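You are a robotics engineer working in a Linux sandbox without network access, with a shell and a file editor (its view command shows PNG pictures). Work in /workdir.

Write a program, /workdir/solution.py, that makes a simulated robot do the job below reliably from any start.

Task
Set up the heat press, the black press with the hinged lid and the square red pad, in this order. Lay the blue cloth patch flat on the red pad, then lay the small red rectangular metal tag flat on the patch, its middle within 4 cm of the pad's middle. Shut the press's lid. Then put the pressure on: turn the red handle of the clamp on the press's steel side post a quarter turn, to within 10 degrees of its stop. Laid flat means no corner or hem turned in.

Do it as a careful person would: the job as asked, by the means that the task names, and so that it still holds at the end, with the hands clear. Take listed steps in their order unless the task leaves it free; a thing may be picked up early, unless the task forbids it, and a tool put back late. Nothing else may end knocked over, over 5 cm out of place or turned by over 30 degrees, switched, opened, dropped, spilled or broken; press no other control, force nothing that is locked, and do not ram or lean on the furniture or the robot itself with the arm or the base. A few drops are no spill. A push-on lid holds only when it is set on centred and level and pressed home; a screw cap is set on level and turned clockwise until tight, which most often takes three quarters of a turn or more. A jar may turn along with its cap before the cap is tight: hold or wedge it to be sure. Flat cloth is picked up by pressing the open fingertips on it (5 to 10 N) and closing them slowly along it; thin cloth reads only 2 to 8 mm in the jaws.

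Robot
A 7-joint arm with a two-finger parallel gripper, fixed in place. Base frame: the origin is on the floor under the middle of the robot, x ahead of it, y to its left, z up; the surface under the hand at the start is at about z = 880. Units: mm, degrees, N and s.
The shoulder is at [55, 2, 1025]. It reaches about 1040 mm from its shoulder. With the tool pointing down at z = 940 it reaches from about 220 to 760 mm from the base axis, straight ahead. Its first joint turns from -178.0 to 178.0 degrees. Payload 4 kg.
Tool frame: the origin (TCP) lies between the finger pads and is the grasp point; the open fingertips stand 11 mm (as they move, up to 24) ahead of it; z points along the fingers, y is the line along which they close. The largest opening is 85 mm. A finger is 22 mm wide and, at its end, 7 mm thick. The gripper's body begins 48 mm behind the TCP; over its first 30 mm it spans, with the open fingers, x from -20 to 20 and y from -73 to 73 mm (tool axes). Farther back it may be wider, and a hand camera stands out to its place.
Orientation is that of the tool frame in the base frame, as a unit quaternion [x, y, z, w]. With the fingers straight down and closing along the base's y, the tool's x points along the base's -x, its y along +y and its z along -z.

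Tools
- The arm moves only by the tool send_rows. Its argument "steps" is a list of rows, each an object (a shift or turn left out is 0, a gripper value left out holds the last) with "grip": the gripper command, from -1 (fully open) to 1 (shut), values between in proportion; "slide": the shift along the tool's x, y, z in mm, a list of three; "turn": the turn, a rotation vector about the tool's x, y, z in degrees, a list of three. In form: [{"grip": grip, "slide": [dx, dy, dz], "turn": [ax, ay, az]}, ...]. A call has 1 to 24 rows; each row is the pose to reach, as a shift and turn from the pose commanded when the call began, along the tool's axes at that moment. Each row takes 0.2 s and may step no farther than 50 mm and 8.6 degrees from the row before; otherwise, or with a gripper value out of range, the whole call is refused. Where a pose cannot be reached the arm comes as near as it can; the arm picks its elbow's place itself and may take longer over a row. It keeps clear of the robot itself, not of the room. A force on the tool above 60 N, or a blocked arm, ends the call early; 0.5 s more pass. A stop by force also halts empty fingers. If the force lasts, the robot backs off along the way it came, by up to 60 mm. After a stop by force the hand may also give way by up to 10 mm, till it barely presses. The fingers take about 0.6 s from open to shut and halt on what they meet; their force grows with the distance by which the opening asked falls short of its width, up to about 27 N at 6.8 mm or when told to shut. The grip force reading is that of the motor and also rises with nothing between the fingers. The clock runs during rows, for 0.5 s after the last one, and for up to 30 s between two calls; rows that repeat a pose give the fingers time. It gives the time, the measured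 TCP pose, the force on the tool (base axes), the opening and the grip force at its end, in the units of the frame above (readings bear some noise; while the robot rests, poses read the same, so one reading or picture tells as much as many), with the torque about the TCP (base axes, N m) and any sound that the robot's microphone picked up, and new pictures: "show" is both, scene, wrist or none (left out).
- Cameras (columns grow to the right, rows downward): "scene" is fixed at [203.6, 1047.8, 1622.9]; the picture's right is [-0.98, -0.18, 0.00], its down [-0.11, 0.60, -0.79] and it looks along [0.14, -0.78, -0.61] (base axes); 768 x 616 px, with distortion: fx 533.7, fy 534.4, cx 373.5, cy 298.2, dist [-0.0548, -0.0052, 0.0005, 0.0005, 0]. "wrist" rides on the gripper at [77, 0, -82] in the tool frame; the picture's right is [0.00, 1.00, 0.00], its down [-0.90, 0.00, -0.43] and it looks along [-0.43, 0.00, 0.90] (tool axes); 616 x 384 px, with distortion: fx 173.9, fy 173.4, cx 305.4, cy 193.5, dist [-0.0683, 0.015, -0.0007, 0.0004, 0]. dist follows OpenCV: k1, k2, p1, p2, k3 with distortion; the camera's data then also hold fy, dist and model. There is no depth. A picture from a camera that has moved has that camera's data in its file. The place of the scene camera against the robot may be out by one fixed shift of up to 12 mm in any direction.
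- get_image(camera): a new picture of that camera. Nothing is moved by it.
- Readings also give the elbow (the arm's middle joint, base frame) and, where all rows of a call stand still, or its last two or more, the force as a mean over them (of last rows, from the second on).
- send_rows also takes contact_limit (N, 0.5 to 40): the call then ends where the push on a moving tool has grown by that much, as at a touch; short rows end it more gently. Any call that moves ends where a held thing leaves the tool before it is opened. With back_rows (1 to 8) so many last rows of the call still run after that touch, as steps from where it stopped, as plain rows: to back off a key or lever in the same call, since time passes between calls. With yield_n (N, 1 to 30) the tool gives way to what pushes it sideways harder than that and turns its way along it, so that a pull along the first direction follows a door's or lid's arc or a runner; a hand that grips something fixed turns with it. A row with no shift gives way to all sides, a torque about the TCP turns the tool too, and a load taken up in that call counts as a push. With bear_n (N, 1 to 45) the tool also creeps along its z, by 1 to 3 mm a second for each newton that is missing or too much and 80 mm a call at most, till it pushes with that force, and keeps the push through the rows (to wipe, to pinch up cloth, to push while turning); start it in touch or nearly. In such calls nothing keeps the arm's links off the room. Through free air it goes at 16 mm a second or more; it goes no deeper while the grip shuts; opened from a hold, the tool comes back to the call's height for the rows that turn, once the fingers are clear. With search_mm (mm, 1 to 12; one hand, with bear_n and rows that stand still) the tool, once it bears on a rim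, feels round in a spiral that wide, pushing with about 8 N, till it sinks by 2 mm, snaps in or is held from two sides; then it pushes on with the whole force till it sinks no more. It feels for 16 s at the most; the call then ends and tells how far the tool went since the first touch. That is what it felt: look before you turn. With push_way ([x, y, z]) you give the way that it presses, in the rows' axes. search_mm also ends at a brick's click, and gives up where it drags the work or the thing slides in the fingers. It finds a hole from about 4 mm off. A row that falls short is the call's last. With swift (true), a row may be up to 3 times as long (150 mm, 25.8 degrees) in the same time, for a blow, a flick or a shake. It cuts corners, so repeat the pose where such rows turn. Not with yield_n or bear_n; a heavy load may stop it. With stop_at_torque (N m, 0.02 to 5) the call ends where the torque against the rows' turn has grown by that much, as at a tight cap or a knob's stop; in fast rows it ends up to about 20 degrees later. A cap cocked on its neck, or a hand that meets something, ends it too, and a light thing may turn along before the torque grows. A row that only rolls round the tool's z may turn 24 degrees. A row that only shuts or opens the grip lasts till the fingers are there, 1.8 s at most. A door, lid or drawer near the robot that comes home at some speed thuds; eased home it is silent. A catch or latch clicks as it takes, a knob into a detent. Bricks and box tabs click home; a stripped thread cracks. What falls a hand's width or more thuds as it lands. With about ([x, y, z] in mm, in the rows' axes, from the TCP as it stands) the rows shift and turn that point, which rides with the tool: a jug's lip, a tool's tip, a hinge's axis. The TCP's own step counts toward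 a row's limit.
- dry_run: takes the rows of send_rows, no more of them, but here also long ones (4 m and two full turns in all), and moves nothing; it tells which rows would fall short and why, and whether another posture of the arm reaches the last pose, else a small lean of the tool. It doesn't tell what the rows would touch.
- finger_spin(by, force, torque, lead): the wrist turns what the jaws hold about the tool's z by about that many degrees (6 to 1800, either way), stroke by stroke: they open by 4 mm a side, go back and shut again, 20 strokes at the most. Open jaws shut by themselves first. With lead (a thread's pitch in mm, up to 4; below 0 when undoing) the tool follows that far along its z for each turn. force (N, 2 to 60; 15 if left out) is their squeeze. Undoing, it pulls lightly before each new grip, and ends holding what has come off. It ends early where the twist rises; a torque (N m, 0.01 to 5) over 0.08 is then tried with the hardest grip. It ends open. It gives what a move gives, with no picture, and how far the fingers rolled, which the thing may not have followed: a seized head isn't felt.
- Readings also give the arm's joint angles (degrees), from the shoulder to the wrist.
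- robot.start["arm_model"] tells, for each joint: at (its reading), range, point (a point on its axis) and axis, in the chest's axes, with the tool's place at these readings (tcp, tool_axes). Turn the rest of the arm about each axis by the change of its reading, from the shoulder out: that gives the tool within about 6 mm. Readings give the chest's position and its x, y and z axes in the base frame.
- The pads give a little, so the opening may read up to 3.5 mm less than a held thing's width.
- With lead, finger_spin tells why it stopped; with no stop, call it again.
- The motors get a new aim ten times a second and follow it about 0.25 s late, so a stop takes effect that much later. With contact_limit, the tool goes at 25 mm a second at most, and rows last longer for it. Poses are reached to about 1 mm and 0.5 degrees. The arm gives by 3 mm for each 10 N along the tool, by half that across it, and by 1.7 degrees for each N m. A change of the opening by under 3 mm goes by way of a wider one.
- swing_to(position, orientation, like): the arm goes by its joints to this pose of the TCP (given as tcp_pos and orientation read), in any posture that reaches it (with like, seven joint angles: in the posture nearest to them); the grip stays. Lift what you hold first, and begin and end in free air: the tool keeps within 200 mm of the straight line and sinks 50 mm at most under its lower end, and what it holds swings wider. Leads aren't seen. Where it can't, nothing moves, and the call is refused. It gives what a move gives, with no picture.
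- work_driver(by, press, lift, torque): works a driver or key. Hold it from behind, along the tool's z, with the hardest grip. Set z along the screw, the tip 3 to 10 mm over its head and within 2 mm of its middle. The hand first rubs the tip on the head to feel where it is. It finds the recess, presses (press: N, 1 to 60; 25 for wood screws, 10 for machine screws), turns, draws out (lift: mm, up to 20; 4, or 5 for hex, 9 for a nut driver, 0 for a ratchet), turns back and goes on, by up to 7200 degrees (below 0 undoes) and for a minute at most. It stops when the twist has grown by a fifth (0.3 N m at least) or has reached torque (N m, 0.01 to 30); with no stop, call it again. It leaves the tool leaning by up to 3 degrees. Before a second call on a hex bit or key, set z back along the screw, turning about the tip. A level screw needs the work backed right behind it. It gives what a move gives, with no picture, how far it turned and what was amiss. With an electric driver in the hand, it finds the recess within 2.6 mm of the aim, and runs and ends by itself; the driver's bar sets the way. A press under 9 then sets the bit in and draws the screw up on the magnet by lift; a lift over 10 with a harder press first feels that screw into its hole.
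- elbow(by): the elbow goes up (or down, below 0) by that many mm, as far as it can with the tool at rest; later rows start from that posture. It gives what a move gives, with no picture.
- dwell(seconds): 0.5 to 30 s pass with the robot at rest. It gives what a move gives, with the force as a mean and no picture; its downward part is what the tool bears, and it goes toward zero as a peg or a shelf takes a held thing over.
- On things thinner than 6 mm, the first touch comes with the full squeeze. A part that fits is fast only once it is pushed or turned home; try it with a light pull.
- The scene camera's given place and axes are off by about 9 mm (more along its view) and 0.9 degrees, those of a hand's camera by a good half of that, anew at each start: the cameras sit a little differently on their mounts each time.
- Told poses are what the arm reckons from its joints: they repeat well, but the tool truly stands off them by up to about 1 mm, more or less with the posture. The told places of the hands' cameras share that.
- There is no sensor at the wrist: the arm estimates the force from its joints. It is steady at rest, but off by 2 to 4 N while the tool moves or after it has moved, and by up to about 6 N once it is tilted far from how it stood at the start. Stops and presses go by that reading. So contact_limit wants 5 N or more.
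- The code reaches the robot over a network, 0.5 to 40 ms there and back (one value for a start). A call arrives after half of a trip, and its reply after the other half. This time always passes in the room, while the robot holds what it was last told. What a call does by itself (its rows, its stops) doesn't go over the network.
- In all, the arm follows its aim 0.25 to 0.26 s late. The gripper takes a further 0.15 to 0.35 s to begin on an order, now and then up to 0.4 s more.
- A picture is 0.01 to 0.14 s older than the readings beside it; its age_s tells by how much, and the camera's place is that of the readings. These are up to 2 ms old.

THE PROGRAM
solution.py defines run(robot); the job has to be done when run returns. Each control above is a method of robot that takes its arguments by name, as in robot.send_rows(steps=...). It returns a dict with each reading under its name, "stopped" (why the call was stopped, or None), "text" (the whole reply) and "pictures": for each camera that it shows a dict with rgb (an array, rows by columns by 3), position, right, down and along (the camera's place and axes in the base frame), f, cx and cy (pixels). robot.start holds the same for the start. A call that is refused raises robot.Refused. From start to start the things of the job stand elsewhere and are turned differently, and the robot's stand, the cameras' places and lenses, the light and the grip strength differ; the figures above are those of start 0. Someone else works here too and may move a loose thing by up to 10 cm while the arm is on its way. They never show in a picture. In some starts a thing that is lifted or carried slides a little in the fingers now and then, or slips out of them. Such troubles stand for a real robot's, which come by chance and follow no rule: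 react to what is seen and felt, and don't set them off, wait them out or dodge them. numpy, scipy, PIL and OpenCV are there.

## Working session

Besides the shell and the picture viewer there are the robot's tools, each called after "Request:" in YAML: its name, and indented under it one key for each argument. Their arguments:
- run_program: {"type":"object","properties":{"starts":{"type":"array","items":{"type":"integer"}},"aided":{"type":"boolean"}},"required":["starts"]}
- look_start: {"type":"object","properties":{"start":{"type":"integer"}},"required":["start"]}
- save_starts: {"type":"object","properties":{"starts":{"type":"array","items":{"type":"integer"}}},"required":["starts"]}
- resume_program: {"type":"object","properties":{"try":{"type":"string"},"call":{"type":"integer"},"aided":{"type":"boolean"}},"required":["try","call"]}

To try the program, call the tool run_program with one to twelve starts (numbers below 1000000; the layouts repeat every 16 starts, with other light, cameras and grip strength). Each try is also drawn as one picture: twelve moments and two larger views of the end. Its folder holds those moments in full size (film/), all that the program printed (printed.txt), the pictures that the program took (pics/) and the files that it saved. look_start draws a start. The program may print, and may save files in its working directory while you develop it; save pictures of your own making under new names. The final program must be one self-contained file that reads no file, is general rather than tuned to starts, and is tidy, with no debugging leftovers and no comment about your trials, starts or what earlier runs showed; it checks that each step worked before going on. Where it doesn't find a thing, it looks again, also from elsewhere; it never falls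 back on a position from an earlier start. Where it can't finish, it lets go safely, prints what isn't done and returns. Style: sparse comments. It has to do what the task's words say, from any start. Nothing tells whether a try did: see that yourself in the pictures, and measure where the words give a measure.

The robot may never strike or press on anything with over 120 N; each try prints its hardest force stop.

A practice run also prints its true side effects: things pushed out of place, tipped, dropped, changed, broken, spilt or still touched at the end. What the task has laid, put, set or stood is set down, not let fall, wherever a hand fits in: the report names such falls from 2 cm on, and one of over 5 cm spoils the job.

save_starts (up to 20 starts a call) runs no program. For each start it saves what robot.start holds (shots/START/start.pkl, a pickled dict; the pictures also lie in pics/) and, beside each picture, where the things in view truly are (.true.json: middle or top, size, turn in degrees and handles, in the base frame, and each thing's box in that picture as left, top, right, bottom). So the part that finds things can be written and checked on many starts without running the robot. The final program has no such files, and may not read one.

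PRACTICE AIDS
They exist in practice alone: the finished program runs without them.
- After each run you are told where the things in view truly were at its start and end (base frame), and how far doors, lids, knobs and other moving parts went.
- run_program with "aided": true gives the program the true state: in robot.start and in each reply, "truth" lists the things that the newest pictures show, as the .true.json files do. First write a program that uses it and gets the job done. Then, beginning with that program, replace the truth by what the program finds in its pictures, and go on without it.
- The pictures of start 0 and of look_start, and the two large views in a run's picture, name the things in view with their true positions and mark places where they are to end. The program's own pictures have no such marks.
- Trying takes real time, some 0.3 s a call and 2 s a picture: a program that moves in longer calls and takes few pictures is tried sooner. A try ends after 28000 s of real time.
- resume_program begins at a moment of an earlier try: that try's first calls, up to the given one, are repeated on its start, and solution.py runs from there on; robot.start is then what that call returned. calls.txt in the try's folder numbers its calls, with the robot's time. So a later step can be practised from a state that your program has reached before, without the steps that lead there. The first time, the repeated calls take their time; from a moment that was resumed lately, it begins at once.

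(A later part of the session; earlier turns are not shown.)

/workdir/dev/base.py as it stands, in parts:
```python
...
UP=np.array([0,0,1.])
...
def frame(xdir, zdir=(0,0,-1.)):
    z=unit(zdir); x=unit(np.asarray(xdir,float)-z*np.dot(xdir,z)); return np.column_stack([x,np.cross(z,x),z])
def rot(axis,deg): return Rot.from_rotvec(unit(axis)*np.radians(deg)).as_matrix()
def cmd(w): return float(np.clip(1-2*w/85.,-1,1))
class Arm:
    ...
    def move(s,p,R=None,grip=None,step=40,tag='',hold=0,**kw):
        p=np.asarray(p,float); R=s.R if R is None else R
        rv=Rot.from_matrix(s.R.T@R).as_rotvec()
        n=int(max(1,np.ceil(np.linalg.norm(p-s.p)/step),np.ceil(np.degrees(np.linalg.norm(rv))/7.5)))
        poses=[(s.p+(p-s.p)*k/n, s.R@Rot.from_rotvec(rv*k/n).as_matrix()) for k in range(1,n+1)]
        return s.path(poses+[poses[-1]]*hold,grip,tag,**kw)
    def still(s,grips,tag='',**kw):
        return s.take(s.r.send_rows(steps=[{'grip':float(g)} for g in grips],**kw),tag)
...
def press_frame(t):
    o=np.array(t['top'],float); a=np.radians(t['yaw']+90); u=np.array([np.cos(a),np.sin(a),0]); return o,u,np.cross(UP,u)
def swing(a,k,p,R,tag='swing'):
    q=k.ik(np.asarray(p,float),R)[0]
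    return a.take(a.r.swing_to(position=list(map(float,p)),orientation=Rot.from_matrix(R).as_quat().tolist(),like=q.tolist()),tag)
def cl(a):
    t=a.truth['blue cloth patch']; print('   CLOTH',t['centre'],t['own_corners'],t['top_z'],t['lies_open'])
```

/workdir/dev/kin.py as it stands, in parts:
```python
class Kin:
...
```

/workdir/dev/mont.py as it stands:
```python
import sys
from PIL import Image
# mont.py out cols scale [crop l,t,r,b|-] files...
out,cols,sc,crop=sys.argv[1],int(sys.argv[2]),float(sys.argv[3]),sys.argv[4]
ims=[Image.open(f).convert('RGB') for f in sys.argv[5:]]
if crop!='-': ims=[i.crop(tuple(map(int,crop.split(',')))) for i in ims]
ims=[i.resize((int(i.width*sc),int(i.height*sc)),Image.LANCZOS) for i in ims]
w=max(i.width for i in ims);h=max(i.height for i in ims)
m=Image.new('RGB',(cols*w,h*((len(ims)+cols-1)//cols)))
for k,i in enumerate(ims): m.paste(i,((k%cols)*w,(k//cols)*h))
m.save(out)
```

```bash
cd /workdir; d=$(ls -d runs/* | tail -1); grep CLOTH $d/printed.txt; python3 dev/mont.py pics/a.png 5 1.2 180,60,430,330 $(ls $d/pics/*wrist.png | tail -10); python3 dev/mont.py pics/b.png 5 1.2 220,290,470,520 $(ls $d/pics/*scene.png | tail -10); python3 dev/mont.py pics/c.png 1 1 - pics/a.png pics/b.png
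```

```text
   CLOTH [316.0, 447.0, 886.0] [[276.0, 496.0, 886.0], [279.0, 408.0, 884.0], [353.0, 392.0, 883.0], [361.0, 490.0, 885.0]] 904.0 0.79
   CLOTH [299.0, 447.0, 1052.0] [[283.0, 500.0, 1064.0], [272.0, 415.0, 1066.0], [289.0, 393.0, 1017.0], [309.0, 488.0, 1007.0]] 1086.0 0.24
   CLOTH [479.0, 277.0, 1036.0] [[458.0, 327.0, 1037.0], [453.0, 244.0, 1036.0], [483.0, 228.0, 1000.0], [492.0, 313.0, 992.0]] 1064.0 0.39
   CLOTH [547.0, 278.0, 1010.0] [[524.0, 329.0, 1010.0], [519.0, 248.0, 1009.0], [555.0, 229.0, 974.0], [564.0, 314.0, 967.0]] 1037.0 0.44
   CLOTH [542.0, 278.0, 988.0] [[518.0, 329.0, 988.0], [513.0, 246.0, 988.0], [544.0, 229.0, 955.0], [573.0, 318.0, 955.0]] 1014.0 0.48
   CLOTH [531.0, 278.0, 968.0] [[502.0, 330.0, 966.0], [495.0, 247.0, 966.0], [560.0, 219.0, 956.0], [575.0, 318.0, 956.0]] 990.0 0.68
   CLOTH [515.0, 278.0, 961.0] [[483.0, 330.0, 956.0], [475.0, 247.0, 956.0], [546.0, 219.0, 956.0], [563.0, 317.0, 957.0]] 979.0 0.74
   CLOTH [515.0, 278.0, 959.0] [[479.0, 326.0, 955.0], [469.0, 257.0, 958.0], [548.0, 219.0, 955.0], [563.0, 317.0, 957.0]] 973.0 0.78
   CLOTH [520.0, 278.0, 959.0] [[492.0, 338.0, 956.0], [464.0, 255.0, 956.0], [550.0, 215.0, 955.0], [574.0, 311.0, 957.0]] 972.0 0.89
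   CLOTH [520.0, 278.0, 959.0] [[491.0, 338.0, 956.0], [465.0, 254.0, 956.0], [550.0, 215.0, 955.0], [575.0, 311.0, 957.0]] 972.0 0.89
```

View /workdir/pics/c.png

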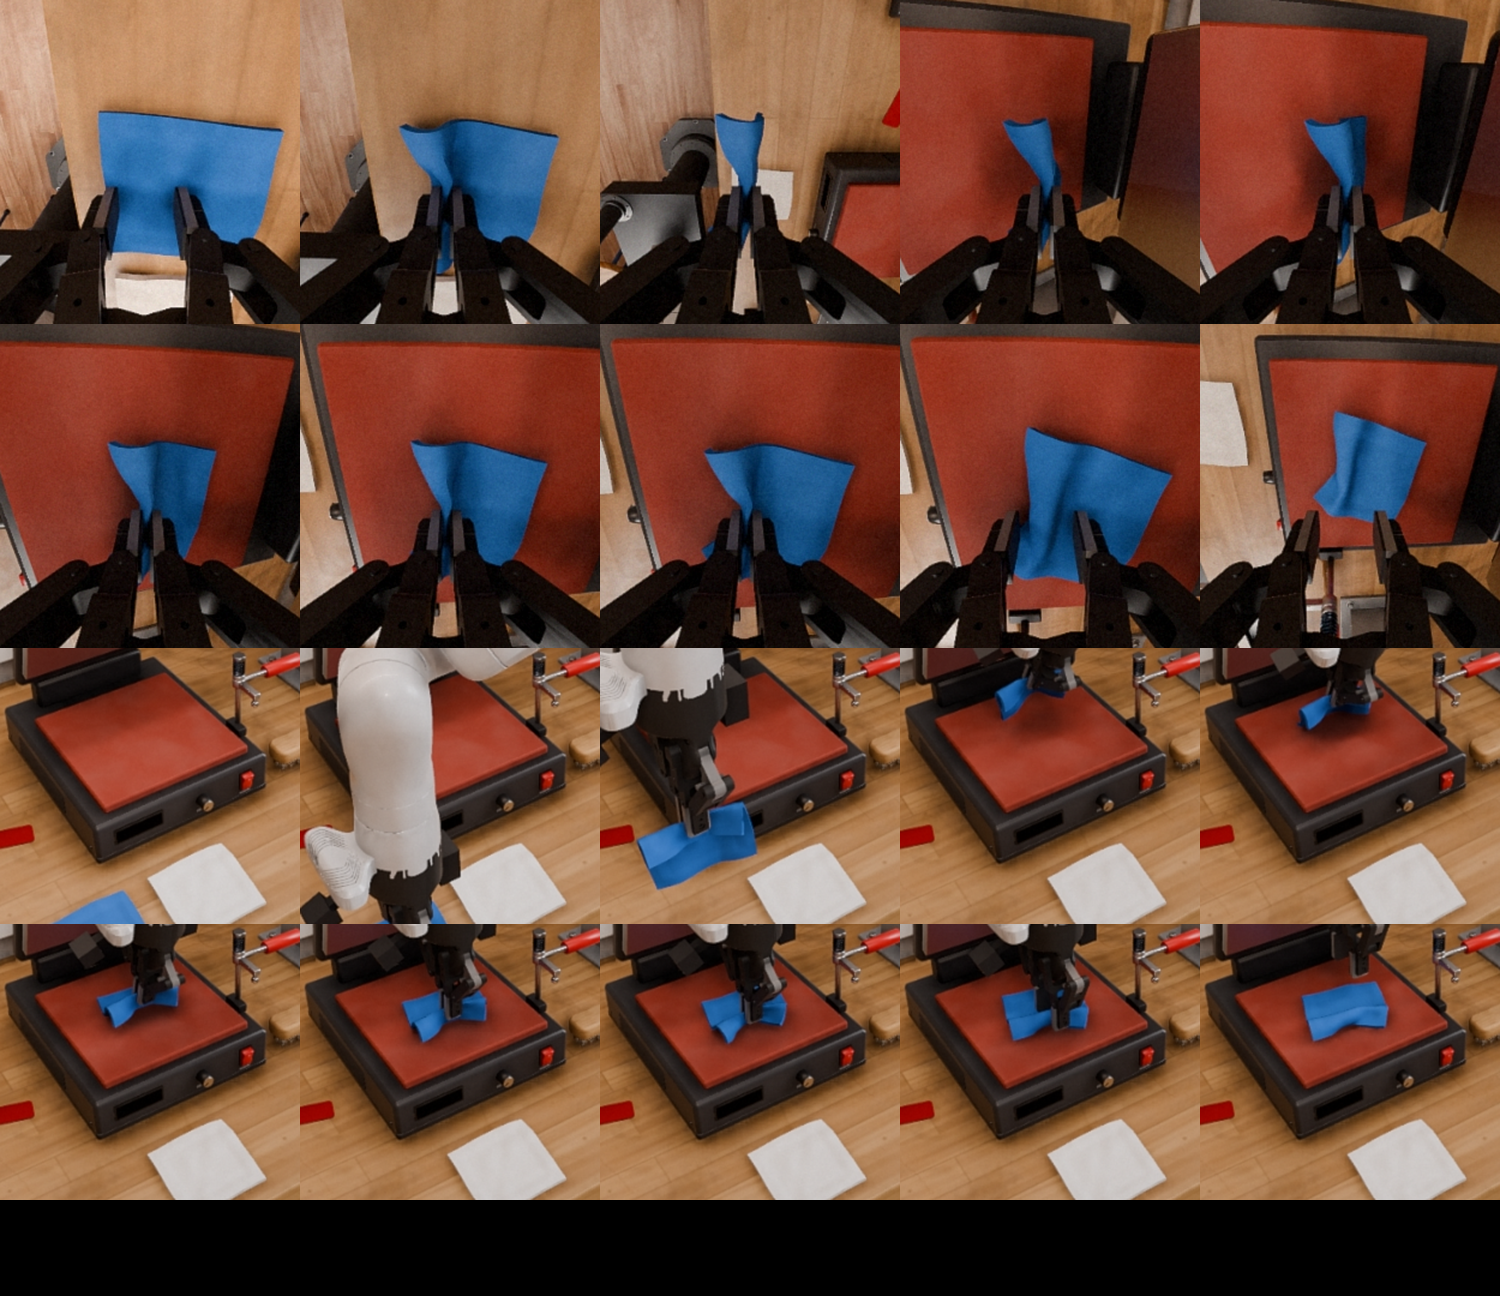

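```bash
cd /workdir; cat > dev/e1.py <<'E'
def run(robot):
    a=Arm(robot); k=Kin(robot.start)
    o,u,v=press_frame(a.truth['heat press pad'])
    c=np.array(a.truth['blue cloth patch']['centre'])
    var={-11.0:'A',-3.6:'B',-9.6:'C',-21.0:'D'}[robot.start['tcp_pos'][1]]
    W,m={'A':(34,6),'B':(34,15),'C':(24,5),'D':(70,14)}[var]
    print('VAR',var)
    R=frame(v)
    g=c-u*(49-W/2-m)
    swing(a,k,g+UP*200,R)
    a.move(g+UP*32,R,grip=cmd(W),tag='near')
    a.move(g+UP*10,R,step=3,contact_limit=6,tag='touch')
    a.still([cmd(W)]*2+list(np.linspace(cmd(W),1,W//3))+[1,1],bear_n=7,tag='pinch'); cl(a)
    a.move(a.p+UP*170,R,step=25,tag='lift',show='wrist'); cl(a)
    L=lambda l: frame(v,rot(v,-l)@-UP)
    def at(du,h,l): return o+u*du+UP*h-L(l)[:,2]*24,L(l)
    if var=='D':
        a.move(*at(-10,80,6),step=30,tag='carry'); cl(a)
        a.move(*at(-10,25,6),step=15,tag='carry'); cl(a)
        a.move(*at(-10,-5,2),step=3,contact_limit=5,tag='touch',show='wrist'); cl(a)
        a.still([1,1]+list(np.linspace(1,cmd(W+5),20)),bear_n=6,tag='open'); cl(a)
    else:
        a.move(*at(-30,100,25),step=30,tag='carry'); cl(a)
        a.move(*at(10,65,30),step=25,tag='carry'); cl(a)
        a.move(*at(-10,40,20),step=5,tag='lay'); cl(a)
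        if var=='B':
            a.move(*at(-35,22,3),step=5,tag='lay'); cl(a)
            a.move(*at(-22,-5,0),step=3,contact_limit=5,tag='touch',show='wrist'); cl(a)
            a.still([1,1]+list(np.linspace(1,cmd(W+16),14)),bear_n=6,tag='open'); cl(a)
        else:
            a.move(*at(-35,20,0),step=5,tag='lay',show='wrist'); cl(a)
            a.still([cmd(70)]*3,tag='open'); cl(a)
    a.move(a.p+UP*70-u*15,step=20,tag='off',show='wrist'); cl(a)
E
cat dev/base.py dev/kin.py dev/e1.py > solution.py
```

```text
(no output)
```

Request:
run_program:
  starts: [4,8,3,6]
  aided: true

```text
start 4: the program ran to its end; ended at 34 s after 11 calls; force stops 0; side effects: none; picture: runs/005_start4/film.png
truly, at the start (base frame, mm): blue cloth patch middle [324.0, 397.0, 883.0], its own corners [[274.0, 451.0, 883.0], [274.0, 352.0, 886.0], [372.0, 344.0, 884.0], [372.0, 443.0, 885.0]], 100% lying open; heat press pad top [535.0, 230.0, 952.0], turned -90.0 degrees; red aluminium tag middle [307.0, 558.0, 881.0], turned 96.0 degrees; heat press lid middle [630.0, 230.0, 1102.0], turned to 70.0 degrees (shut 0.0, open 70.0); heat press clamp lever middle [476.0, 69.0, 1014.0], turned to 0.0 degrees (shut 0.0, open 90.0); heat press clamp sleeve middle [480.0, 114.0, 1024.0], slid to -0.0 (shut 0.0, open 10.0); swarf brush middle [450.0, 30.0, 897.0], turned -90.0 degrees; scrap granulator lid middle [574.0, -160.0, 1106.0], turned to -0.0 degrees (shut 0.0, open 100.0); red failed print middle [340.0, -125.0, 893.0], turned -88.0 degrees; heat press power switch middle [417.0, 145.0, 915.0], turned to -0.0 degrees (shut 0.0, open 24.0); yellow failed print middle [340.0, -175.0, 893.0], turned -87.0 degrees; heat press heat dial middle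 [412.0, 210.0, 917.0], turned to 0.0 degrees (shut 0.0, open 240.0); failed prints tray middle [340.0, -200.0, 889.0], turned -90.0 degrees; green failed print middle [340.0, -225.0, 893.0], turned -91.0 degrees; scrap granulator flake box middle [571.0, -160.0, 915.0], slid to 0.0 (shut 0.0, open 100.0); white failed print middle [340.0, -275.0, 893.0], turned -96.0 degrees
truly, at the end (base frame, mm): blue cloth patch middle [507.0, 228.0, 955.0], its own corners [[467.0, 290.0, 955.0], [450.0, 193.0, 958.0], [545.0, 167.0, 955.0], [563.0, 265.0, 957.0]], 100% lying open; heat press pad top [535.0, 230.0, 952.0], turned -90.0 degrees; red aluminium tag middle [307.0, 558.0, 881.0], turned 96.0 degrees; heat press lid middle [630.0, 230.0, 1102.0], turned to 70.0 degrees (shut 0.0, open 70.0); heat press clamp lever middle [476.0, 69.0, 1014.0], turned to 0.0 degrees (shut 0.0, open 90.0); heat press clamp sleeve middle [480.0, 114.0, 1024.0], slid to -0.0 (shut 0.0, open 10.0); heat press middle [560.0, 227.0, 967.0], turned -90.0 degrees; heat press heat dial middle [412.0, 210.0, 917.0], turned to 0.0 degrees (shut 0.0, open 240.0); heat press power switch middle [417.0, 145.0, 915.0], turned to -0.0 degrees (shut 0.0, open 24.0); white cloth patch middle [324.0, 267.0, 883.0], its own corners [[274.0, 321.0, 884.0], [274.0, 222.0, 883.0], [372.0, 214.0, 883.0], [373.0, 313.0, 883.0]], 100% lying open; swarf brush middle [450.0, 30.0, 897.0], turned -90.0 degrees; heat press cord middle [762.0, 199.0, 900.0]; heat press plug middle [808.0, 180.0, 980.0], turned -90.0 degrees; badge press lever middle [536.0, 560.0, 1146.0], turned to -0.0 degrees (shut 0.0, open 80.0); badge press ram middle [540.0, 600.0, 1036.0], slid to -0.0 (shut 0.0, open 43.0); thirteen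 millimetre spanner middle [803.0, 250.0, 1319.0], turned -90.0 degrees
truly, parts that move: heat press lid turns from 0 (shut) to 70 (open) degrees: 70 at the start, 70 to 70 on the way, 70 at the end; heat press clamp lever turns from 0 (shut) to 90 (open) degrees: 0 at the start, 0 to 0 on the way, 0 at the end; heat press clamp sleeve slides from 0 (shut) to 10 (open) mm: -0 at the start, -0 to -0 on the way, -0 at the end; scrap granulator lid turns from 0 (shut) to 100 (open) degrees: -0 at the start, -0 to -0 on the way, -0 at the end; heat press power switch turns from 0 (shut) to 24 (open) degrees: -0 at the start, -0 to -0 on the way, -0 at the end; heat press heat dial turns from 0 (shut) to 240 (open) degrees: 0 at the start, 0 to 0 on the way, 0 at the end; scrap granulator flake box slides from 0 (shut) to 100 (open) mm: 0 at the start, 0 to 0 on the way, 0 at the end; badge press lever turns from 0 (shut) to 80 (open) degrees: -0 at the start, -0 to -0 on the way, -0 at the end
 o=34.4 g=0.0 q=[57.4, 28.5, -2.2, 94.4, 1.2, 57.4, 30.1] None []
touch t=12.5 p=[298.4 397.3 906.5] F=[0.0, -0.7, 1.9] M=[-0.04, 0.11, -0.19] o=34.4 g=0.1 q=[57.3, 29.0, -2.3, 95.3, 1.3, 55.7, 30.1] stopped in row 6: the force on the tool changed by as much a []
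pinch t=22.0 p=[298.8 398.3 906.9] F=[0.8, -1.1, 7.2] M=[-0.13, 0.18, -0.04] o=6.4 g=11.5 q=[57.3, 28.8, -2.4, 95.5, 1.5, 55.2, 29.8] None []
   CLOTH [317.0, 397.0, 886.0] [[273.0, 443.0, 891.0], [280.0, 358.0, 884.0], [356.0, 342.0, 883.0], [363.0, 441.0, 885.0]] 904.0 0.81
lift t=24.0 p=[ 298.4  397.3 1073.2] F=[0.6, -0.7, -2.4] M=[0.05, 0.1, -0.04] o=4.4 g=33.0 q=[56.4, 21.4, -3.8, 75.0, 1.4, 84.0, 30.0] None []
   CLOTH [297.0, 394.0, 1030.0] [[269.0, 438.0, 1054.0], [272.0, 365.0, 1043.0], [290.0, 339.0, 995.0], [301.0, 430.0, 980.0]] 1063.0 0.28
carry t=26.4 p=[ 494.9  230.1 1073.7] F=[-1.8, 2.3, -1.0] M=[-0.37, -0.05, -0.25] o=4.4 g=32.7 q=[40.0, 10.9, 3.9, 94.5, 16.6, 55.6, 46.8] None []
   CLOTH [505.0, 228.0, 1032.0] [[476.0, 271.0, 1043.0], [479.0, 201.0, 1037.0], [492.0, 183.0, 993.0], [518.0, 264.0, 985.0]] 1063.0 0.31
carry t=27.5 p=[ 533.7  230.5 1037.7] F=[-0.5, -0.3, -0.9] M=[0.02, -0.19, -0.12] o=4.4 g=32.5 q=[42.7, 14.4, 8.8, 99.6, 21.5, 42.8, 42.6] None []
   CLOTH [547.0, 229.0, 997.0] [[518.0, 271.0, 1005.0], [521.0, 201.0, 1000.0], [536.0, 184.0, 957.0], [562.0, 266.0, 954.0]] 1027.0 0.35
lay t=29.2 p=[ 516.7  230.3 1014.8] F=[2.4, 0.9, -0.9] M=[-0.15, 0.01, -0.1] o=4.4 g=33.2 q=[37.4, 17.7, 5.6, 94.8, 11.7, 50.9, 51.8] None []
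   CLOTH [537.0, 228.0, 980.0] [[498.0, 273.0, 984.0], [502.0, 197.0, 978.0], [547.0, 176.0, 955.0], [579.0, 267.0, 955.0]] 1003.0 0.62
lay t=31.0 p=[499.8 229.6 996.1] F=[0.7, 0.6, -2.0] M=[-0.15, 0.0, -0.05] o=4.0 g=32.6 q=[28.5, 27.5, 1.9, 79.5, -1.0, 72.8, 63.3] None []
   CLOTH [515.0, 227.0, 964.0] [[476.0, 276.0, 974.0], [474.0, 196.0, 964.0], [545.0, 167.0, 955.0], [562.0, 265.0, 957.0]] 985.0 0.76
open t=32.9 p=[500.1 230.1 996.4] F=[-0.1, 1.2, -0.8] M=[-0.28, 0.13, -0.01] o=70.0 g=0.1 q=[28.5, 27.8, 1.8, 79.1, -1.0, 73.2, 63.3] None []
   CLOTH [507.0, 228.0, 955.0] [[467.0, 290.0, 955.0], [450.0, 193.0, 958.0], [545.0, 167.0, 955.0], [563.0, 265.0, 957.0]] 958.0 1.0
off t=34.3 p=[ 484.6  230.3 1066.3] F=[1.8, -0.2, -0.1] M=[-0.08, 0.12, -0.03] o=70.0 g=0.1 q=[29.0, 23.9, 1.3, 72.3, -0.7, 83.8, 62.1] None []
   CLOTH [507.0, 228.0, 955.0] [[467.0, 290.0, 955.0], [450.0, 193.0, 958.0], [545.0, 167.0, 955.0], [563.0, 265.0, 957.0]] 958.0 1.0

start 8: the program ran to its end; ended at 38 s after 12 calls; force stops 0; side effects: none; picture: runs/005_start8/film.png
truly, at the start (base frame, mm): blue cloth patch middle [324.0, 397.0, 883.0], its own corners [[274.0, 451.0, 883.0], [274.0, 352.0, 886.0], [372.0, 344.0, 884.0], [372.0, 443.0, 885.0]], 100% lying open; heat press pad top [535.0, 230.0, 952.0], turned -90.0 degrees; red aluminium tag middle [275.0, 671.0, 881.0], turned -123.0 degrees; heat press lid middle [630.0, 230.0, 1102.0], turned to 70.0 degrees (shut 0.0, open 70.0); heat press clamp lever middle [476.0, 69.0, 1014.0], turned to 0.0 degrees (shut 0.0, open 90.0); swarf brush middle [450.0, 30.0, 897.0], turned -90.0 degrees; scrap granulator lid middle [574.0, -160.0, 1106.0], turned to -0.0 degrees (shut 0.0, open 100.0);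 heat press power switch middle [417.0, 145.0, 915.0], turned to -0.0 degrees (shut 0.0, open 24.0); scrap granulator front roller middle [567.0, -160.0, 1033.0], turned to -0.0 degrees (shut 0.0, open 360.0); red failed print middle [340.0, -125.0, 893.0], turned -88.0 degrees; scrap granulator rear roller middle [592.0, -160.0, 1033.0], turned to -0.0 degrees (shut 0.0, open 360.0); yellow failed print middle [340.0, -175.0, 893.0], turned -87.0 degrees; heat press heat dial middle [412.0, 210.0, 917.0], turned to 0.0 degrees (shut 0.0, open 240.0); failed prints tray middle [340.0, -200.0, 889.0], turned -90.0 degrees; green failed print middle [340.0, -225.0, 893.0], turned -91.0 degrees; scrap granulator flake box middle [571.0, -160.0, 915.0], slid to 0.0 (shut 0.0, open 100.0)
truly, at the end (base frame, mm): blue cloth patch middle [520.0, 227.0, 955.0], its own corners [[474.0, 285.0, 955.0], [467.0, 186.0, 959.0], [564.0, 171.0, 955.0], [572.0, 270.0, 957.0]], 100% lying open; heat press pad top [535.0, 230.0, 952.0], turned -90.0 degrees; red aluminium tag middle [275.0, 671.0, 881.0], turned -123.0 degrees; heat press lid middle [630.0, 230.0, 1102.0], turned to 70.0 degrees (shut 0.0, open 70.0); heat press clamp lever middle [476.0, 69.0, 1014.0], turned to 0.0 degrees (shut 0.0, open 90.0); heat press clamp sleeve middle [480.0, 114.0, 1024.0], slid to -0.0 (shut 0.0, open 10.0); heat press middle [560.0, 227.0, 967.0], turned -90.0 degrees; heat press heat dial middle [412.0, 210.0, 917.0], turned to 0.0 degrees (shut 0.0, open 240.0); heat press power switch middle [417.0, 145.0, 915.0], turned to -0.0 degrees (shut 0.0, open 24.0); white cloth patch middle [324.0, 267.0, 883.0], its own corners [[274.0, 321.0, 884.0], [274.0, 222.0, 883.0], [372.0, 214.0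, 883.0], [373.0, 313.0, 883.0]], 100% lying open; swarf brush middle [450.0, 30.0, 897.0], turned -90.0 degrees; heat press cord middle [762.0, 199.0, 900.0]; heat press plug middle [808.0, 180.0, 980.0], turned -90.0 degrees; badge press lever middle [536.0, 560.0, 1146.0], turned to -0.0 degrees (shut 0.0, open 80.0); badge press ram middle [540.0, 600.0, 1036.0], slid to -0.0 (shut 0.0, open 43.0); scrap granulator lid middle [574.0, -160.0, 1106.0], turned to -0.0 degrees (shut 0.0, open 100.0)
truly, parts that move: heat press lid turns from 0 (shut) to 70 (open) degrees: 70 at the start, 70 to 70 on the way, 70 at the end; heat press clamp lever turns from 0 (shut) to 90 (open) degrees: 0 at the start, 0 to 0 on the way, 0 at the end; scrap granulator lid turns from 0 (shut) to 100 (open) degrees: -0 at the start, -0 to -0 on the way, -0 at the end; heat press power switch turns from 0 (shut) to 24 (open) degrees: -0 at the start, -0 to -0 on the way, -0 at the end; scrap granulator front roller turns from 0 (shut) to 360 (open) degrees: -0 at the start, -0 to -0 on the way, -0 at the end; scrap granulator rear roller turns from 0 (shut) to 360 (open) degrees: -0 at the start, -0 to -0 on the way, -0 at the end; heat press heat dial turns from 0 (shut) to 240 (open) degrees: 0 at the start, 0 to 0 on the way, 0 at the end; scrap granulator flake box slides from 0 (shut) to 100 (open) mm: 0 at the start, 0 to 0 on the way, 0 at the end
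, 0.29, -0.07] o=4.4 g=33.4 q=[56.9, 29.2, -1.7, 94.8, 1.1, 55.5, 31.1] None []
   CLOTH [317.0, 397.0, 886.0] [[278.0, 445.0, 883.0], [281.0, 357.0, 884.0], [353.0, 342.0, 883.0], [360.0, 441.0, 885.0]] 902.0 0.78
lift t=18.2 p=[ 307.2  397.3 1073.7] F=[0.3, -0.8, -0.6] M=[-0.05, 0.02, -0.14] o=4.4 g=33.8 q=[55.8, 22.3, -3.1, 73.5, 0.9, 84.9, 31.3] None []
   CLOTH [306.0, 397.0, 1035.0] [[290.0, 449.0, 1037.0], [279.0, 363.0, 1034.0], [303.0, 343.0, 1002.0], [319.0, 438.0, 996.0]] 1063.0 0.26
carry t=20.5 p=[ 494.8  229.6 1073.1] F=[0.0, -1.7, -1.2] M=[0.22, 0.21, 0.07] o=4.4 g=34.2 q=[40.5, 10.6, 4.4, 95.1, 16.8, 54.9, 46.2] None []
   CLOTH [508.0, 229.0, 1037.0] [[492.0, 279.0, 1028.0], [483.0, 199.0, 1025.0], [515.0, 181.0, 1002.0], [522.0, 266.0, 999.0]] 1063.0 0.39
carry t=21.8 p=[ 532.7  230.9 1038.3] F=[-0.7, -3.0, -2.2] M=[0.11, -0.11, 0.04] o=4.4 g=34.5 q=[42.9, 14.3, 9.0, 99.5, 21.1, 43.1, 42.7] None []
   CLOTH [549.0, 230.0, 1003.0] [[533.0, 280.0, 993.0], [525.0, 200.0, 989.0], [561.0, 181.0, 971.0], [567.0, 267.0, 967.0]] 1029.0 0.43
lay t=23.5 p=[ 516.   229.5 1014.4] F=[0.4, -1.2, -0.9] M=[-0.02, 0.05, 0.05] o=4.0 g=33.9 q=[37.4, 17.7, 5.8, 94.7, 11.2, 51.2, 52.0] None []
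   CLOTH [530.0, 228.0, 979.0] [[509.0, 278.0, 969.0], [501.0, 198.0, 967.0], [547.0, 172.0, 955.0], [562.0, 269.0, 955.0]] 1004.0 0.5
lay t=25.0 p=[499.7 229.9 998.2] F=[2.0, -1.0, 0.0] M=[0.23, 0.28, -0.1] o=4.0 g=33.6 q=[29.8, 25.6, 2.5, 82.4, 0.1, 69.3, 62.3] None []
   CLOTH [509.0, 228.0, 966.0] [[482.0, 280.0, 957.0], [473.0, 196.0, 957.0], [535.0, 169.0, 956.0], [550.0, 267.0, 956.0]] 988.0 0.62
touch t=27.5 p=[509.9 230.3 980.4] F=[2.2, -1.0, 2.3] M=[0.13, -0.02, -0.03] o=4.0 g=33.8 q=[28.6, 28.9, 2.2, 80.2, -0.7, 70.0, 63.5] stopped in row 10: the force on the tool changed by as much  []
   CLOTH [520.0, 227.0, 958.0] [[483.0, 278.0, 955.0], [480.0, 193.0, 955.0], [548.0, 168.0, 955.0], [568.0, 264.0, 957.0]] 975.0 0.77
open t=36.2 p=[509.1 230.4 976.1] F=[0.4, -1.2, 3.9] M=[0.19, -0.05, 0.1] o=50.8 g=0.1 q=[28.6, 29.1, 2.0, 80.8, -0.5, 69.4, 63.4] None []
   CLOTH [523.0, 228.0, 955.0] [[478.0, 284.0, 955.0], [469.0, 188.0, 960.0], [566.0, 172.0, 955.0], [576.0, 270.0, 957.0]] 960.0 1.0
off t=37.5 p=[ 494.3  229.9 1044.1] F=[1.6, -0.4, -1.2] M=[0.15, 0.22, -0.16] o=50.4 g=0.1 q=[29.0, 25.0, 1.5, 74.6, -0.1, 79.8, 62.4] None []
   CLOTH [520.0, 227.0, 955.0] [[474.0, 285.0, 955.0], [467.0, 186.0, 959.0], [564.0, 171.0, 955.0], [572.0, 270.0, 957.0]] 959.0 1.0

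start 3: the program ran to its end; ended at 29 s after 11 calls; force stops 0; side effects: none; picture: runs/005_start3/film.png
truly, at the start (base frame, mm): blue cloth patch middle [324.0, 397.0, 883.0], its own corners [[274.0, 451.0, 883.0], [274.0, 352.0, 886.0], [372.0, 344.0, 884.0], [372.0, 443.0, 885.0]], 100% lying open; heat press pad top [535.0, 230.0, 952.0], turned -90.0 degrees; red aluminium tag middle [432.0, 632.0, 881.0], turned 12.0 degrees; heat press lid middle [630.0, 230.0, 1102.0], turned to 70.0 degrees (shut 0.0, open 70.0); heat press clamp lever middle [476.0, 69.0, 1014.0], turned to 0.0 degrees (shut 0.0, open 90.0); heat press clamp sleeve middle [480.0, 114.0, 1024.0], slid to -0.0 (shut 0.0, open 10.0); swarf brush middle [450.0, 30.0, 897.0], turned -90.0 degrees; scrap granulator lid middle [574.0, -160.0, 1106.0], turned to -0.0 degrees (shut 0.0, open 100.0); red failed print middle [340.0, -125.0, 893.0], turned -88.0 degrees; heat press power switch middle [417.0, 145.0, 915.0], turned to -0.0 degrees (shut 0.0, open 24.0); yellow failed print middle [340.0, -175.0, 893.0], turned -87.0 degrees; heat press heat dial middle [412.0, 210.0, 917.0], turned to 0.0 degrees (shut 0.0, open 240.0); failed prints tray middle [340.0, -200.0, 889.0], turned -90.0 degrees; green failed print middle [340.0, -225.0, 893.0], turned -91.0 degrees; scrap granulator flake box middle [571.0, -160.0, 915.0], slid to 0.0 (shut 0.0, open 100.0); white failed print middle [340.0, -275.0, 893.0], turned -96.0 degrees
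truly, at the end (base frame, mm): blue cloth patch middle [522.0, 226.0, 955.0], its own corners [[479.0, 286.0, 955.0], [466.0, 188.0, 957.0], [563.0, 167.0, 955.0], [576.0, 266.0, 957.0]], 100% lying open; heat press pad top [535.0, 230.0, 952.0], turned -90.0 degrees; red aluminium tag middle [432.0, 632.0, 881.0], turned 12.0 degrees; heat press lid middle [630.0, 230.0, 1102.0], turned to 70.0 degrees (shut 0.0, open 70.0); heat press clamp lever middle [476.0, 69.0, 1014.0], turned to 0.0 degrees (shut 0.0, open 90.0); heat press clamp sleeve middle [480.0, 114.0, 1024.0], slid to -0.0 (shut 0.0, open 10.0); heat press middle [560.0, 227.0, 967.0], turned -90.0 degrees; heat press heat dial middle [412.0, 210.0, 917.0], turned to 0.0 degrees (shut 0.0, open 240.0); heat press power switch middle [417.0, 145.0, 915.0], turned to -0.0 degrees (shut 0.0, open 24.0); white cloth patch middle [324.0, 267.0, 883.0], its own corners [[274.0, 321.0, 884.0], [274.0, 222.0, 883.0], [372.0, 214.0, 883.0], [373.0, 313.0, 883.0]], 100% lying open; swarf brush middle [450.0, 30.0, 897.0], turned -90.0 degrees; badge press lever middle [536.0, 560.0, 1146.0], turned to -0.0 degrees (shut 0.0, open 80.0); badge press ram middle [540.0, 600.0, 1036.0], slid to -0.0 (shut 0.0, open 43.0); scrap granulator lid middle [574.0, -160.0, 1106.0], turned to -0.0 degrees (shut 0.0, open 100.0); thirteen millimetre spanner middle [803.0, 250.0, 1319.0], turned -90.0 degrees; fourteen millimetre spanner middle [803.0, 150.0, 1313.0], turned -90.0 degrees
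truly, parts that move: heat press lid turns from 0 (shut) to 70 (open) degrees: 70 at the start, 70 to 70 on the way, 70 at the end; heat press clamp lever turns from 0 (shut) to 90 (open) degrees: 0 at the start, 0 to 0 on the way, 0 at the end; heat press clamp sleeve slides from 0 (shut) to 10 (open) mm: -0 at the start, -0 to -0 on the way, -0 at the end; scrap granulator lid turns from 0 (shut) to 100 (open) degrees: -0 at the start, -0 to -0 on the way, -0 at the end; heat press power switch turns from 0 (shut) to 24 (open) degrees: -0 at the start, -0 to -0 on the way, -0 at the end; heat press heat dial turns from 0 (shut) to 240 (open) degrees: 0 at the start, 0 to 0 on the way, 0 at the end; scrap granulator flake box slides from 0 (shut) to 100 (open) mm: 0 at the start, 0 to 0 on the way, 0 at the end; badge press lever turns from 0 (shut) to 80 (open) degrees: -0 at the start, -0 to -0 on the way, -0 at the end
] o=24.4 g=0.2 q=[57.7, 28.1, -2.8, 95.2, 1.6, 56.9, 29.0] None []
touch t=12.4 p=[291.5 397.7 907.3] F=[-1.8, -0.4, 2.8] M=[0.07, -0.18, -0.05] o=24.4 g=0.0 q=[57.6, 28.7, -2.9, 95.8, 1.7, 55.7, 28.9] stopped in row 6: the force on the tool changed by as much a []
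pinch t=16.5 p=[291.8 397.9 906.9] F=[-3.3, -2.3, 7.2] M=[0.27, -0.18, 0.01] o=4.0 g=20.6 q=[57.3, 28.7, -3.1, 95.8, 1.5, 55.5, 29.1] None []
   CLOTH [319.0, 397.0, 884.0] [[268.0, 443.0, 885.0], [269.0, 361.0, 885.0], [364.0, 344.0, 883.0], [365.0, 443.0, 885.0]] 891.0 0.94
lift t=18.6 p=[ 291.   397.  1074.2] F=[-1.4, 0.3, 0.6] M=[-0.08, -0.27, -0.11] o=3.5 g=21.3 q=[56.9, 20.5, -4.4, 76.0, 1.8, 83.4, 28.7] None []
   CLOTH [297.0, 395.0, 1022.0] [[280.0, 450.0, 1049.0], [267.0, 362.0, 1046.0], [299.0, 340.0, 982.0], [307.0, 436.0, 974.0]] 1057.0 0.33
carry t=21.1 p=[ 495.4  230.  1072.6] F=[-2.3, -0.5, -0.2] M=[0.15, -0.46, 0.04] o=3.5 g=21.0 q=[39.7, 10.8, 3.6, 94.7, 16.8, 55.3, 46.6] None []
   CLOTH [511.0, 225.0, 1023.0] [[489.0, 279.0, 1045.0], [482.0, 195.0, 1037.0], [515.0, 170.0, 985.0], [517.0, 265.0, 974.0]] 1057.0 0.31
carry t=22.2 p=[ 532.8  231.  1038. ] F=[-1.9, -0.9, 1.6] M=[0.11, -0.05, 0.29] o=3.5 g=20.7 q=[42.2, 14.4, 8.0, 99.3, 21.7, 43.4, 42.0] None []
   CLOTH [546.0, 225.0, 991.0] [[529.0, 279.0, 1012.0], [524.0, 195.0, 1001.0], [555.0, 167.0, 957.0], [557.0, 266.0, 955.0]] 1023.0 0.28
lay t=23.9 p=[ 516.4  229.5 1015.1] F=[-0.5, 0.2, -0.1] M=[0.26, -0.09, 0.14] o=3.5 g=21.0 q=[36.7, 17.5, 4.8, 95.1, 11.9, 50.7, 51.7] None []
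   CLOTH [540.0, 225.0, 972.0] [[509.0, 279.0, 988.0], [502.0, 196.0, 979.0], [570.0, 166.0, 955.0], [582.0, 265.0, 956.0]] 999.0 0.69
lay t=25.6 p=[500.5 230.  995.9] F=[-1.9, 0.3, 0.8] M=[-0.01, -0.06, 0.05] o=3.5 g=20.9 q=[28.1, 28.1, 1.2, 78.6, -0.6, 73.8, 63.0] None []
   CLOTH [526.0, 226.0, 961.0] [[486.0, 281.0, 968.0], [475.0, 195.0, 965.0], [563.0, 167.0, 955.0], [575.0, 266.0, 957.0]] 979.0 0.9
open t=27.6 p=[500.  230.4 995.8] F=[-2.1, 0.2, 0.7] M=[-0.12, -0.2, 0.05] o=70.4 g=0.1 q=[28.2, 28.0, 1.2, 78.8, -0.6, 73.6, 62.9] None []
   CLOTH [522.0, 226.0, 955.0] [[479.0, 286.0, 955.0], [466.0, 188.0, 957.0], [563.0, 167.0, 955.0], [576.0, 266.0, 957.0]] 958.0 1.0
off t=28.9 p=[ 485.   230.1 1065.9] F=[-1.7, -0.6, -1.3] M=[0.07, -0.29, -0.02] o=70.4 g=0.0 q=[28.7, 24.1, 0.6, 71.9, -0.2, 84.2, 61.8] None []
   CLOTH [522.0, 226.0, 955.0] [[479.0, 286.0, 955.0], [466.0, 188.0, 957.0], [563.0, 167.0, 955.0], [576.0, 266.0, 957.0]] 958.0 1.0

start 6: the program crashed; ended at 13 s after 4 calls; force stops 0; side effects: patch blue is still touched; picture: runs/005_start6/film.png
truly, at the start (base frame, mm): blue cloth patch middle [324.0, 397.0, 883.0], its own corners [[274.0, 451.0, 883.0], [274.0, 352.0, 886.0], [372.0, 344.0, 884.0], [372.0, 443.0, 885.0]], 100% lying open; heat press pad top [535.0, 230.0, 952.0], turned -90.0 degrees; red aluminium tag middle [551.0, 490.0, 881.0], turned -87.0 degrees; heat press lid middle [630.0, 230.0, 1102.0], turned to 70.0 degrees (shut 0.0, open 70.0); heat press clamp lever middle [476.0, 69.0, 1014.0], turned to 0.0 degrees (shut 0.0, open 90.0); heat press clamp sleeve middle [480.0, 114.0, 1024.0], slid to -0.0 (shut 0.0, open 10.0); scrap granulator lid middle [574.0, -160.0, 1106.0], turned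 to -0.0 degrees (shut 0.0, open 100.0); swarf brush middle [450.0, 30.0, 897.0], turned -90.0 degrees; scrap granulator front roller middle [567.0, -160.0, 1033.0], turned to -0.0 degrees (shut 0.0, open 360.0); red failed print middle [340.0, -125.0, 893.0], turned -88.0 degrees; heat press power switch middle [417.0, 145.0, 915.0], turned to -0.0 degrees (shut 0.0, open 24.0); scrap granulator rear roller middle [592.0, -160.0, 1033.0], turned to -0.0 degrees (shut 0.0, open 360.0); yellow failed print middle [340.0, -175.0, 893.0], turned -87.0 degrees; failed prints tray middle [340.0, -200.0, 889.0], turned -90.0 degrees; green failed print middle [340.0, -225.0, 893.0], turned -91.0 degrees; heat press heat dial middle [412.0, 210.0, 917.0], turned to 0.0 degrees (shut 0.0, open 240.0)
truly, at the end (base frame, mm): blue cloth patch middle [324.0, 398.0, 883.0], its own corners [[274.0, 452.0, 883.0], [274.0, 353.0, 887.0], [372.0, 345.0, 884.0], [372.0, 444.0, 885.0]], 100% lying open; heat press pad top [535.0, 230.0, 952.0], turned -90.0 degrees; red aluminium tag middle [551.0, 490.0, 881.0], turned -87.0 degrees; heat press lid middle [630.0, 230.0, 1102.0], turned to 70.0 degrees (shut 0.0, open 70.0); heat press clamp lever middle [476.0, 69.0, 1014.0], turned to 0.0 degrees (shut 0.0, open 90.0); white cloth patch middle [324.0, 267.0, 883.0], its own corners [[274.0, 321.0, 884.0], [274.0, 222.0, 883.0], [372.0, 214.0, 883.0], [373.0, 313.0, 883.0]], 100% lying open; teal button badge middle [350.0, 580.0, 883.0], turned -90.0 degrees; heat press heat dial middle [412.0, 210.0, 917.0], turned to 0.0 degrees (shut 0.0, open 240.0); yellow button badge middle [350.0, 640.0, 883.0], turned -90.0 degrees; heat press middle [560.0, 227.0, 967.0], turned -90.0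 degrees; badge press ram middle [540.0, 600.0, 1036.0], slid to -0.0 (shut 0.0, open 43.0); heat press clamp sleeve middle [480.0, 114.0, 1024.0], slid to -0.0 (shut 0.0, open 10.0); badge press lever middle [536.0, 560.0, 1146.0], turned to -0.0 degrees (shut 0.0, open 80.0); swarf brush middle [450.0, 30.0, 897.0], turned -90.0 degrees
truly, parts that move: heat press lid turns from 0 (shut) to 70 (open) degrees: 70 at the start, 70 to 70 on the way, 70 at the end; heat press clamp lever turns from 0 (shut) to 90 (open) degrees: 0 at the start, 0 to 0 on the way, 0 at the end; heat press clamp sleeve slides from 0 (shut) to 10 (open) mm: -0 at the start, -0 to -0 on the way, -0 at the end; scrap granulator lid turns from 0 (shut) to 100 (open) degrees: -0 at the start, -0 to -0 on the way, -0 at the end; scrap granulator front roller turns from 0 (shut) to 360 (open) degrees: -0 at the start, -0 to -0 on the way, -0 at the end; heat press power switch turns from 0 (shut) to 24 (open) degrees: -0 at the start, -0 to -0 on the way, -0 at the end; scrap granulator rear roller turns from 0 (shut) to 360 (open) degrees: -0 at the start, -0 to -0 on the way, -0 at the end; heat press heat dial turns from 0 (shut) to 240 (open) degrees: 0 at the start, 0 to 0 on the way, 0 at the end
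start t=0.0 p=[ 372.9  -21.  1128.7] F=[0.0, 0.0, 0.0] M=[0.0, 0.0, 0.0] o=85.2 g=0.3 q=[-116.9, -29.0, -70.5, 90.0, -27.5, 99.4, -135.8] None []
VAR D
swing t=9.2 p=[ 323.8  397.6 1082.1] F=[-0.1, 0.2, 0.6] M=[0.11, -0.04, -0.15] o=85.2 g=0.1 q=[54.0, 23.0, -3.6, 70.8, 1.3, 86.3, 32.7] None []
near t=10.7 p=[324.8 396.  915.3] F=[0.0, 1.0, 1.0] M=[-0.1, -0.03, 0.09] o=70.0 g=0.0 q=[54.6, 29.9, -2.4, 91.9, 1.6, 58.4, 32.5] None []
touch t=12.9 p=[324.6 397.8 899.4] F=[-1.5, -1.4, 5.2] M=[0.2, -0.24, -0.13] o=70.4 g=0.3 q=[54.6, 31.2, -2.5, 93.0, 1.8, 55.8, 32.3] stopped in row 8: the force on the tool changed by as much a []
Traceback (most recent call last):
  File "solution.py", line 95, in run
    a.still([cmd(W)]*2+list(np.linspace(cmd(W),1,W//3))+[1,1],bear_n=7,tag='pinch'); cl(a)
    ~~~~~~~^^^^^^^^^^^^^^^^^^^^^^^^^^^^^^^^^^^^^^^^^^^^^^^^^^^^^^^^^^^^^^^^^^^^^^^^
  File "solution.py", line 42, in still
    return s.take(s.r.send_rows(steps=[{'grip':float(g)} for g in grips],**kw),tag)
                  ~~~~~~~~~~~~~^^^^^^^^^^^^^^^^^^^^^^^^^^^^^^^^^^^^^^^^^^^^^^^
Refused: the rows must be a list of 1 to 24 entries
```

```bash
cd /workdir; ds=$(ls -d runs/* | tail -4); for d in $ds; do grep VAR $d/printed.txt; grep CLOTH $d/printed.txt | tail -4; done; python3 dev/mont.py pics/a.png 6 1 180,60,430,330 $(for d in $ds; do ls $d/pics/*wrist.png | tail -3; done)
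```

```text
VAR C
   CLOTH [540.0, 225.0, 972.0] [[509.0, 279.0, 988.0], [502.0, 196.0, 979.0], [570.0, 166.0, 955.0], [582.0, 265.0, 956.0]] 999.0 0.69
   CLOTH [526.0, 226.0, 961.0] [[486.0, 281.0, 968.0], [475.0, 195.0, 965.0], [563.0, 167.0, 955.0], [575.0, 266.0, 957.0]] 979.0 0.9
   CLOTH [522.0, 226.0, 955.0] [[479.0, 286.0, 955.0], [466.0, 188.0, 957.0], [563.0, 167.0, 955.0], [576.0, 266.0, 957.0]] 958.0 1.0
   CLOTH [522.0, 226.0, 955.0] [[479.0, 286.0, 955.0], [466.0, 188.0, 957.0], [563.0, 167.0, 955.0], [576.0, 266.0, 957.0]] 958.0 1.0
VAR A
   CLOTH [537.0, 228.0, 980.0] [[498.0, 273.0, 984.0], [502.0, 197.0, 978.0], [547.0, 176.0, 955.0], [579.0, 267.0, 955.0]] 1003.0 0.62
   CLOTH [515.0, 227.0, 964.0] [[476.0, 276.0, 974.0], [474.0, 196.0, 964.0], [545.0, 167.0, 955.0], [562.0, 265.0, 957.0]] 985.0 0.76
   CLOTH [507.0, 228.0, 955.0] [[467.0, 290.0, 955.0], [450.0, 193.0, 958.0], [545.0, 167.0, 955.0], [563.0, 265.0, 957.0]] 958.0 1.0
   CLOTH [507.0, 228.0, 955.0] [[467.0, 290.0, 955.0], [450.0, 193.0, 958.0], [545.0, 167.0, 955.0], [563.0, 265.0, 957.0]] 958.0 1.0
VAR D
VAR B
   CLOTH [509.0, 228.0, 966.0] [[482.0, 280.0, 957.0], [473.0, 196.0, 957.0], [535.0, 169.0, 956.0], [550.0, 267.0, 956.0]] 988.0 0.62
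   CLOTH [520.0, 227.0, 958.0] [[483.0, 278.0, 955.0], [480.0, 193.0, 955.0], [548.0, 168.0, 955.0], [568.0, 264.0, 957.0]] 975.0 0.77
   CLOTH [523.0, 228.0, 955.0] [[478.0, 284.0, 955.0], [469.0, 188.0, 960.0], [566.0, 172.0, 955.0], [576.0, 270.0, 957.0]] 960.0 1.0
   CLOTH [520.0, 227.0, 955.0] [[474.0, 285.0, 955.0], [467.0, 186.0, 959.0], [564.0, 171.0, 955.0], [572.0, 270.0, 957.0]] 959.0 1.0
```

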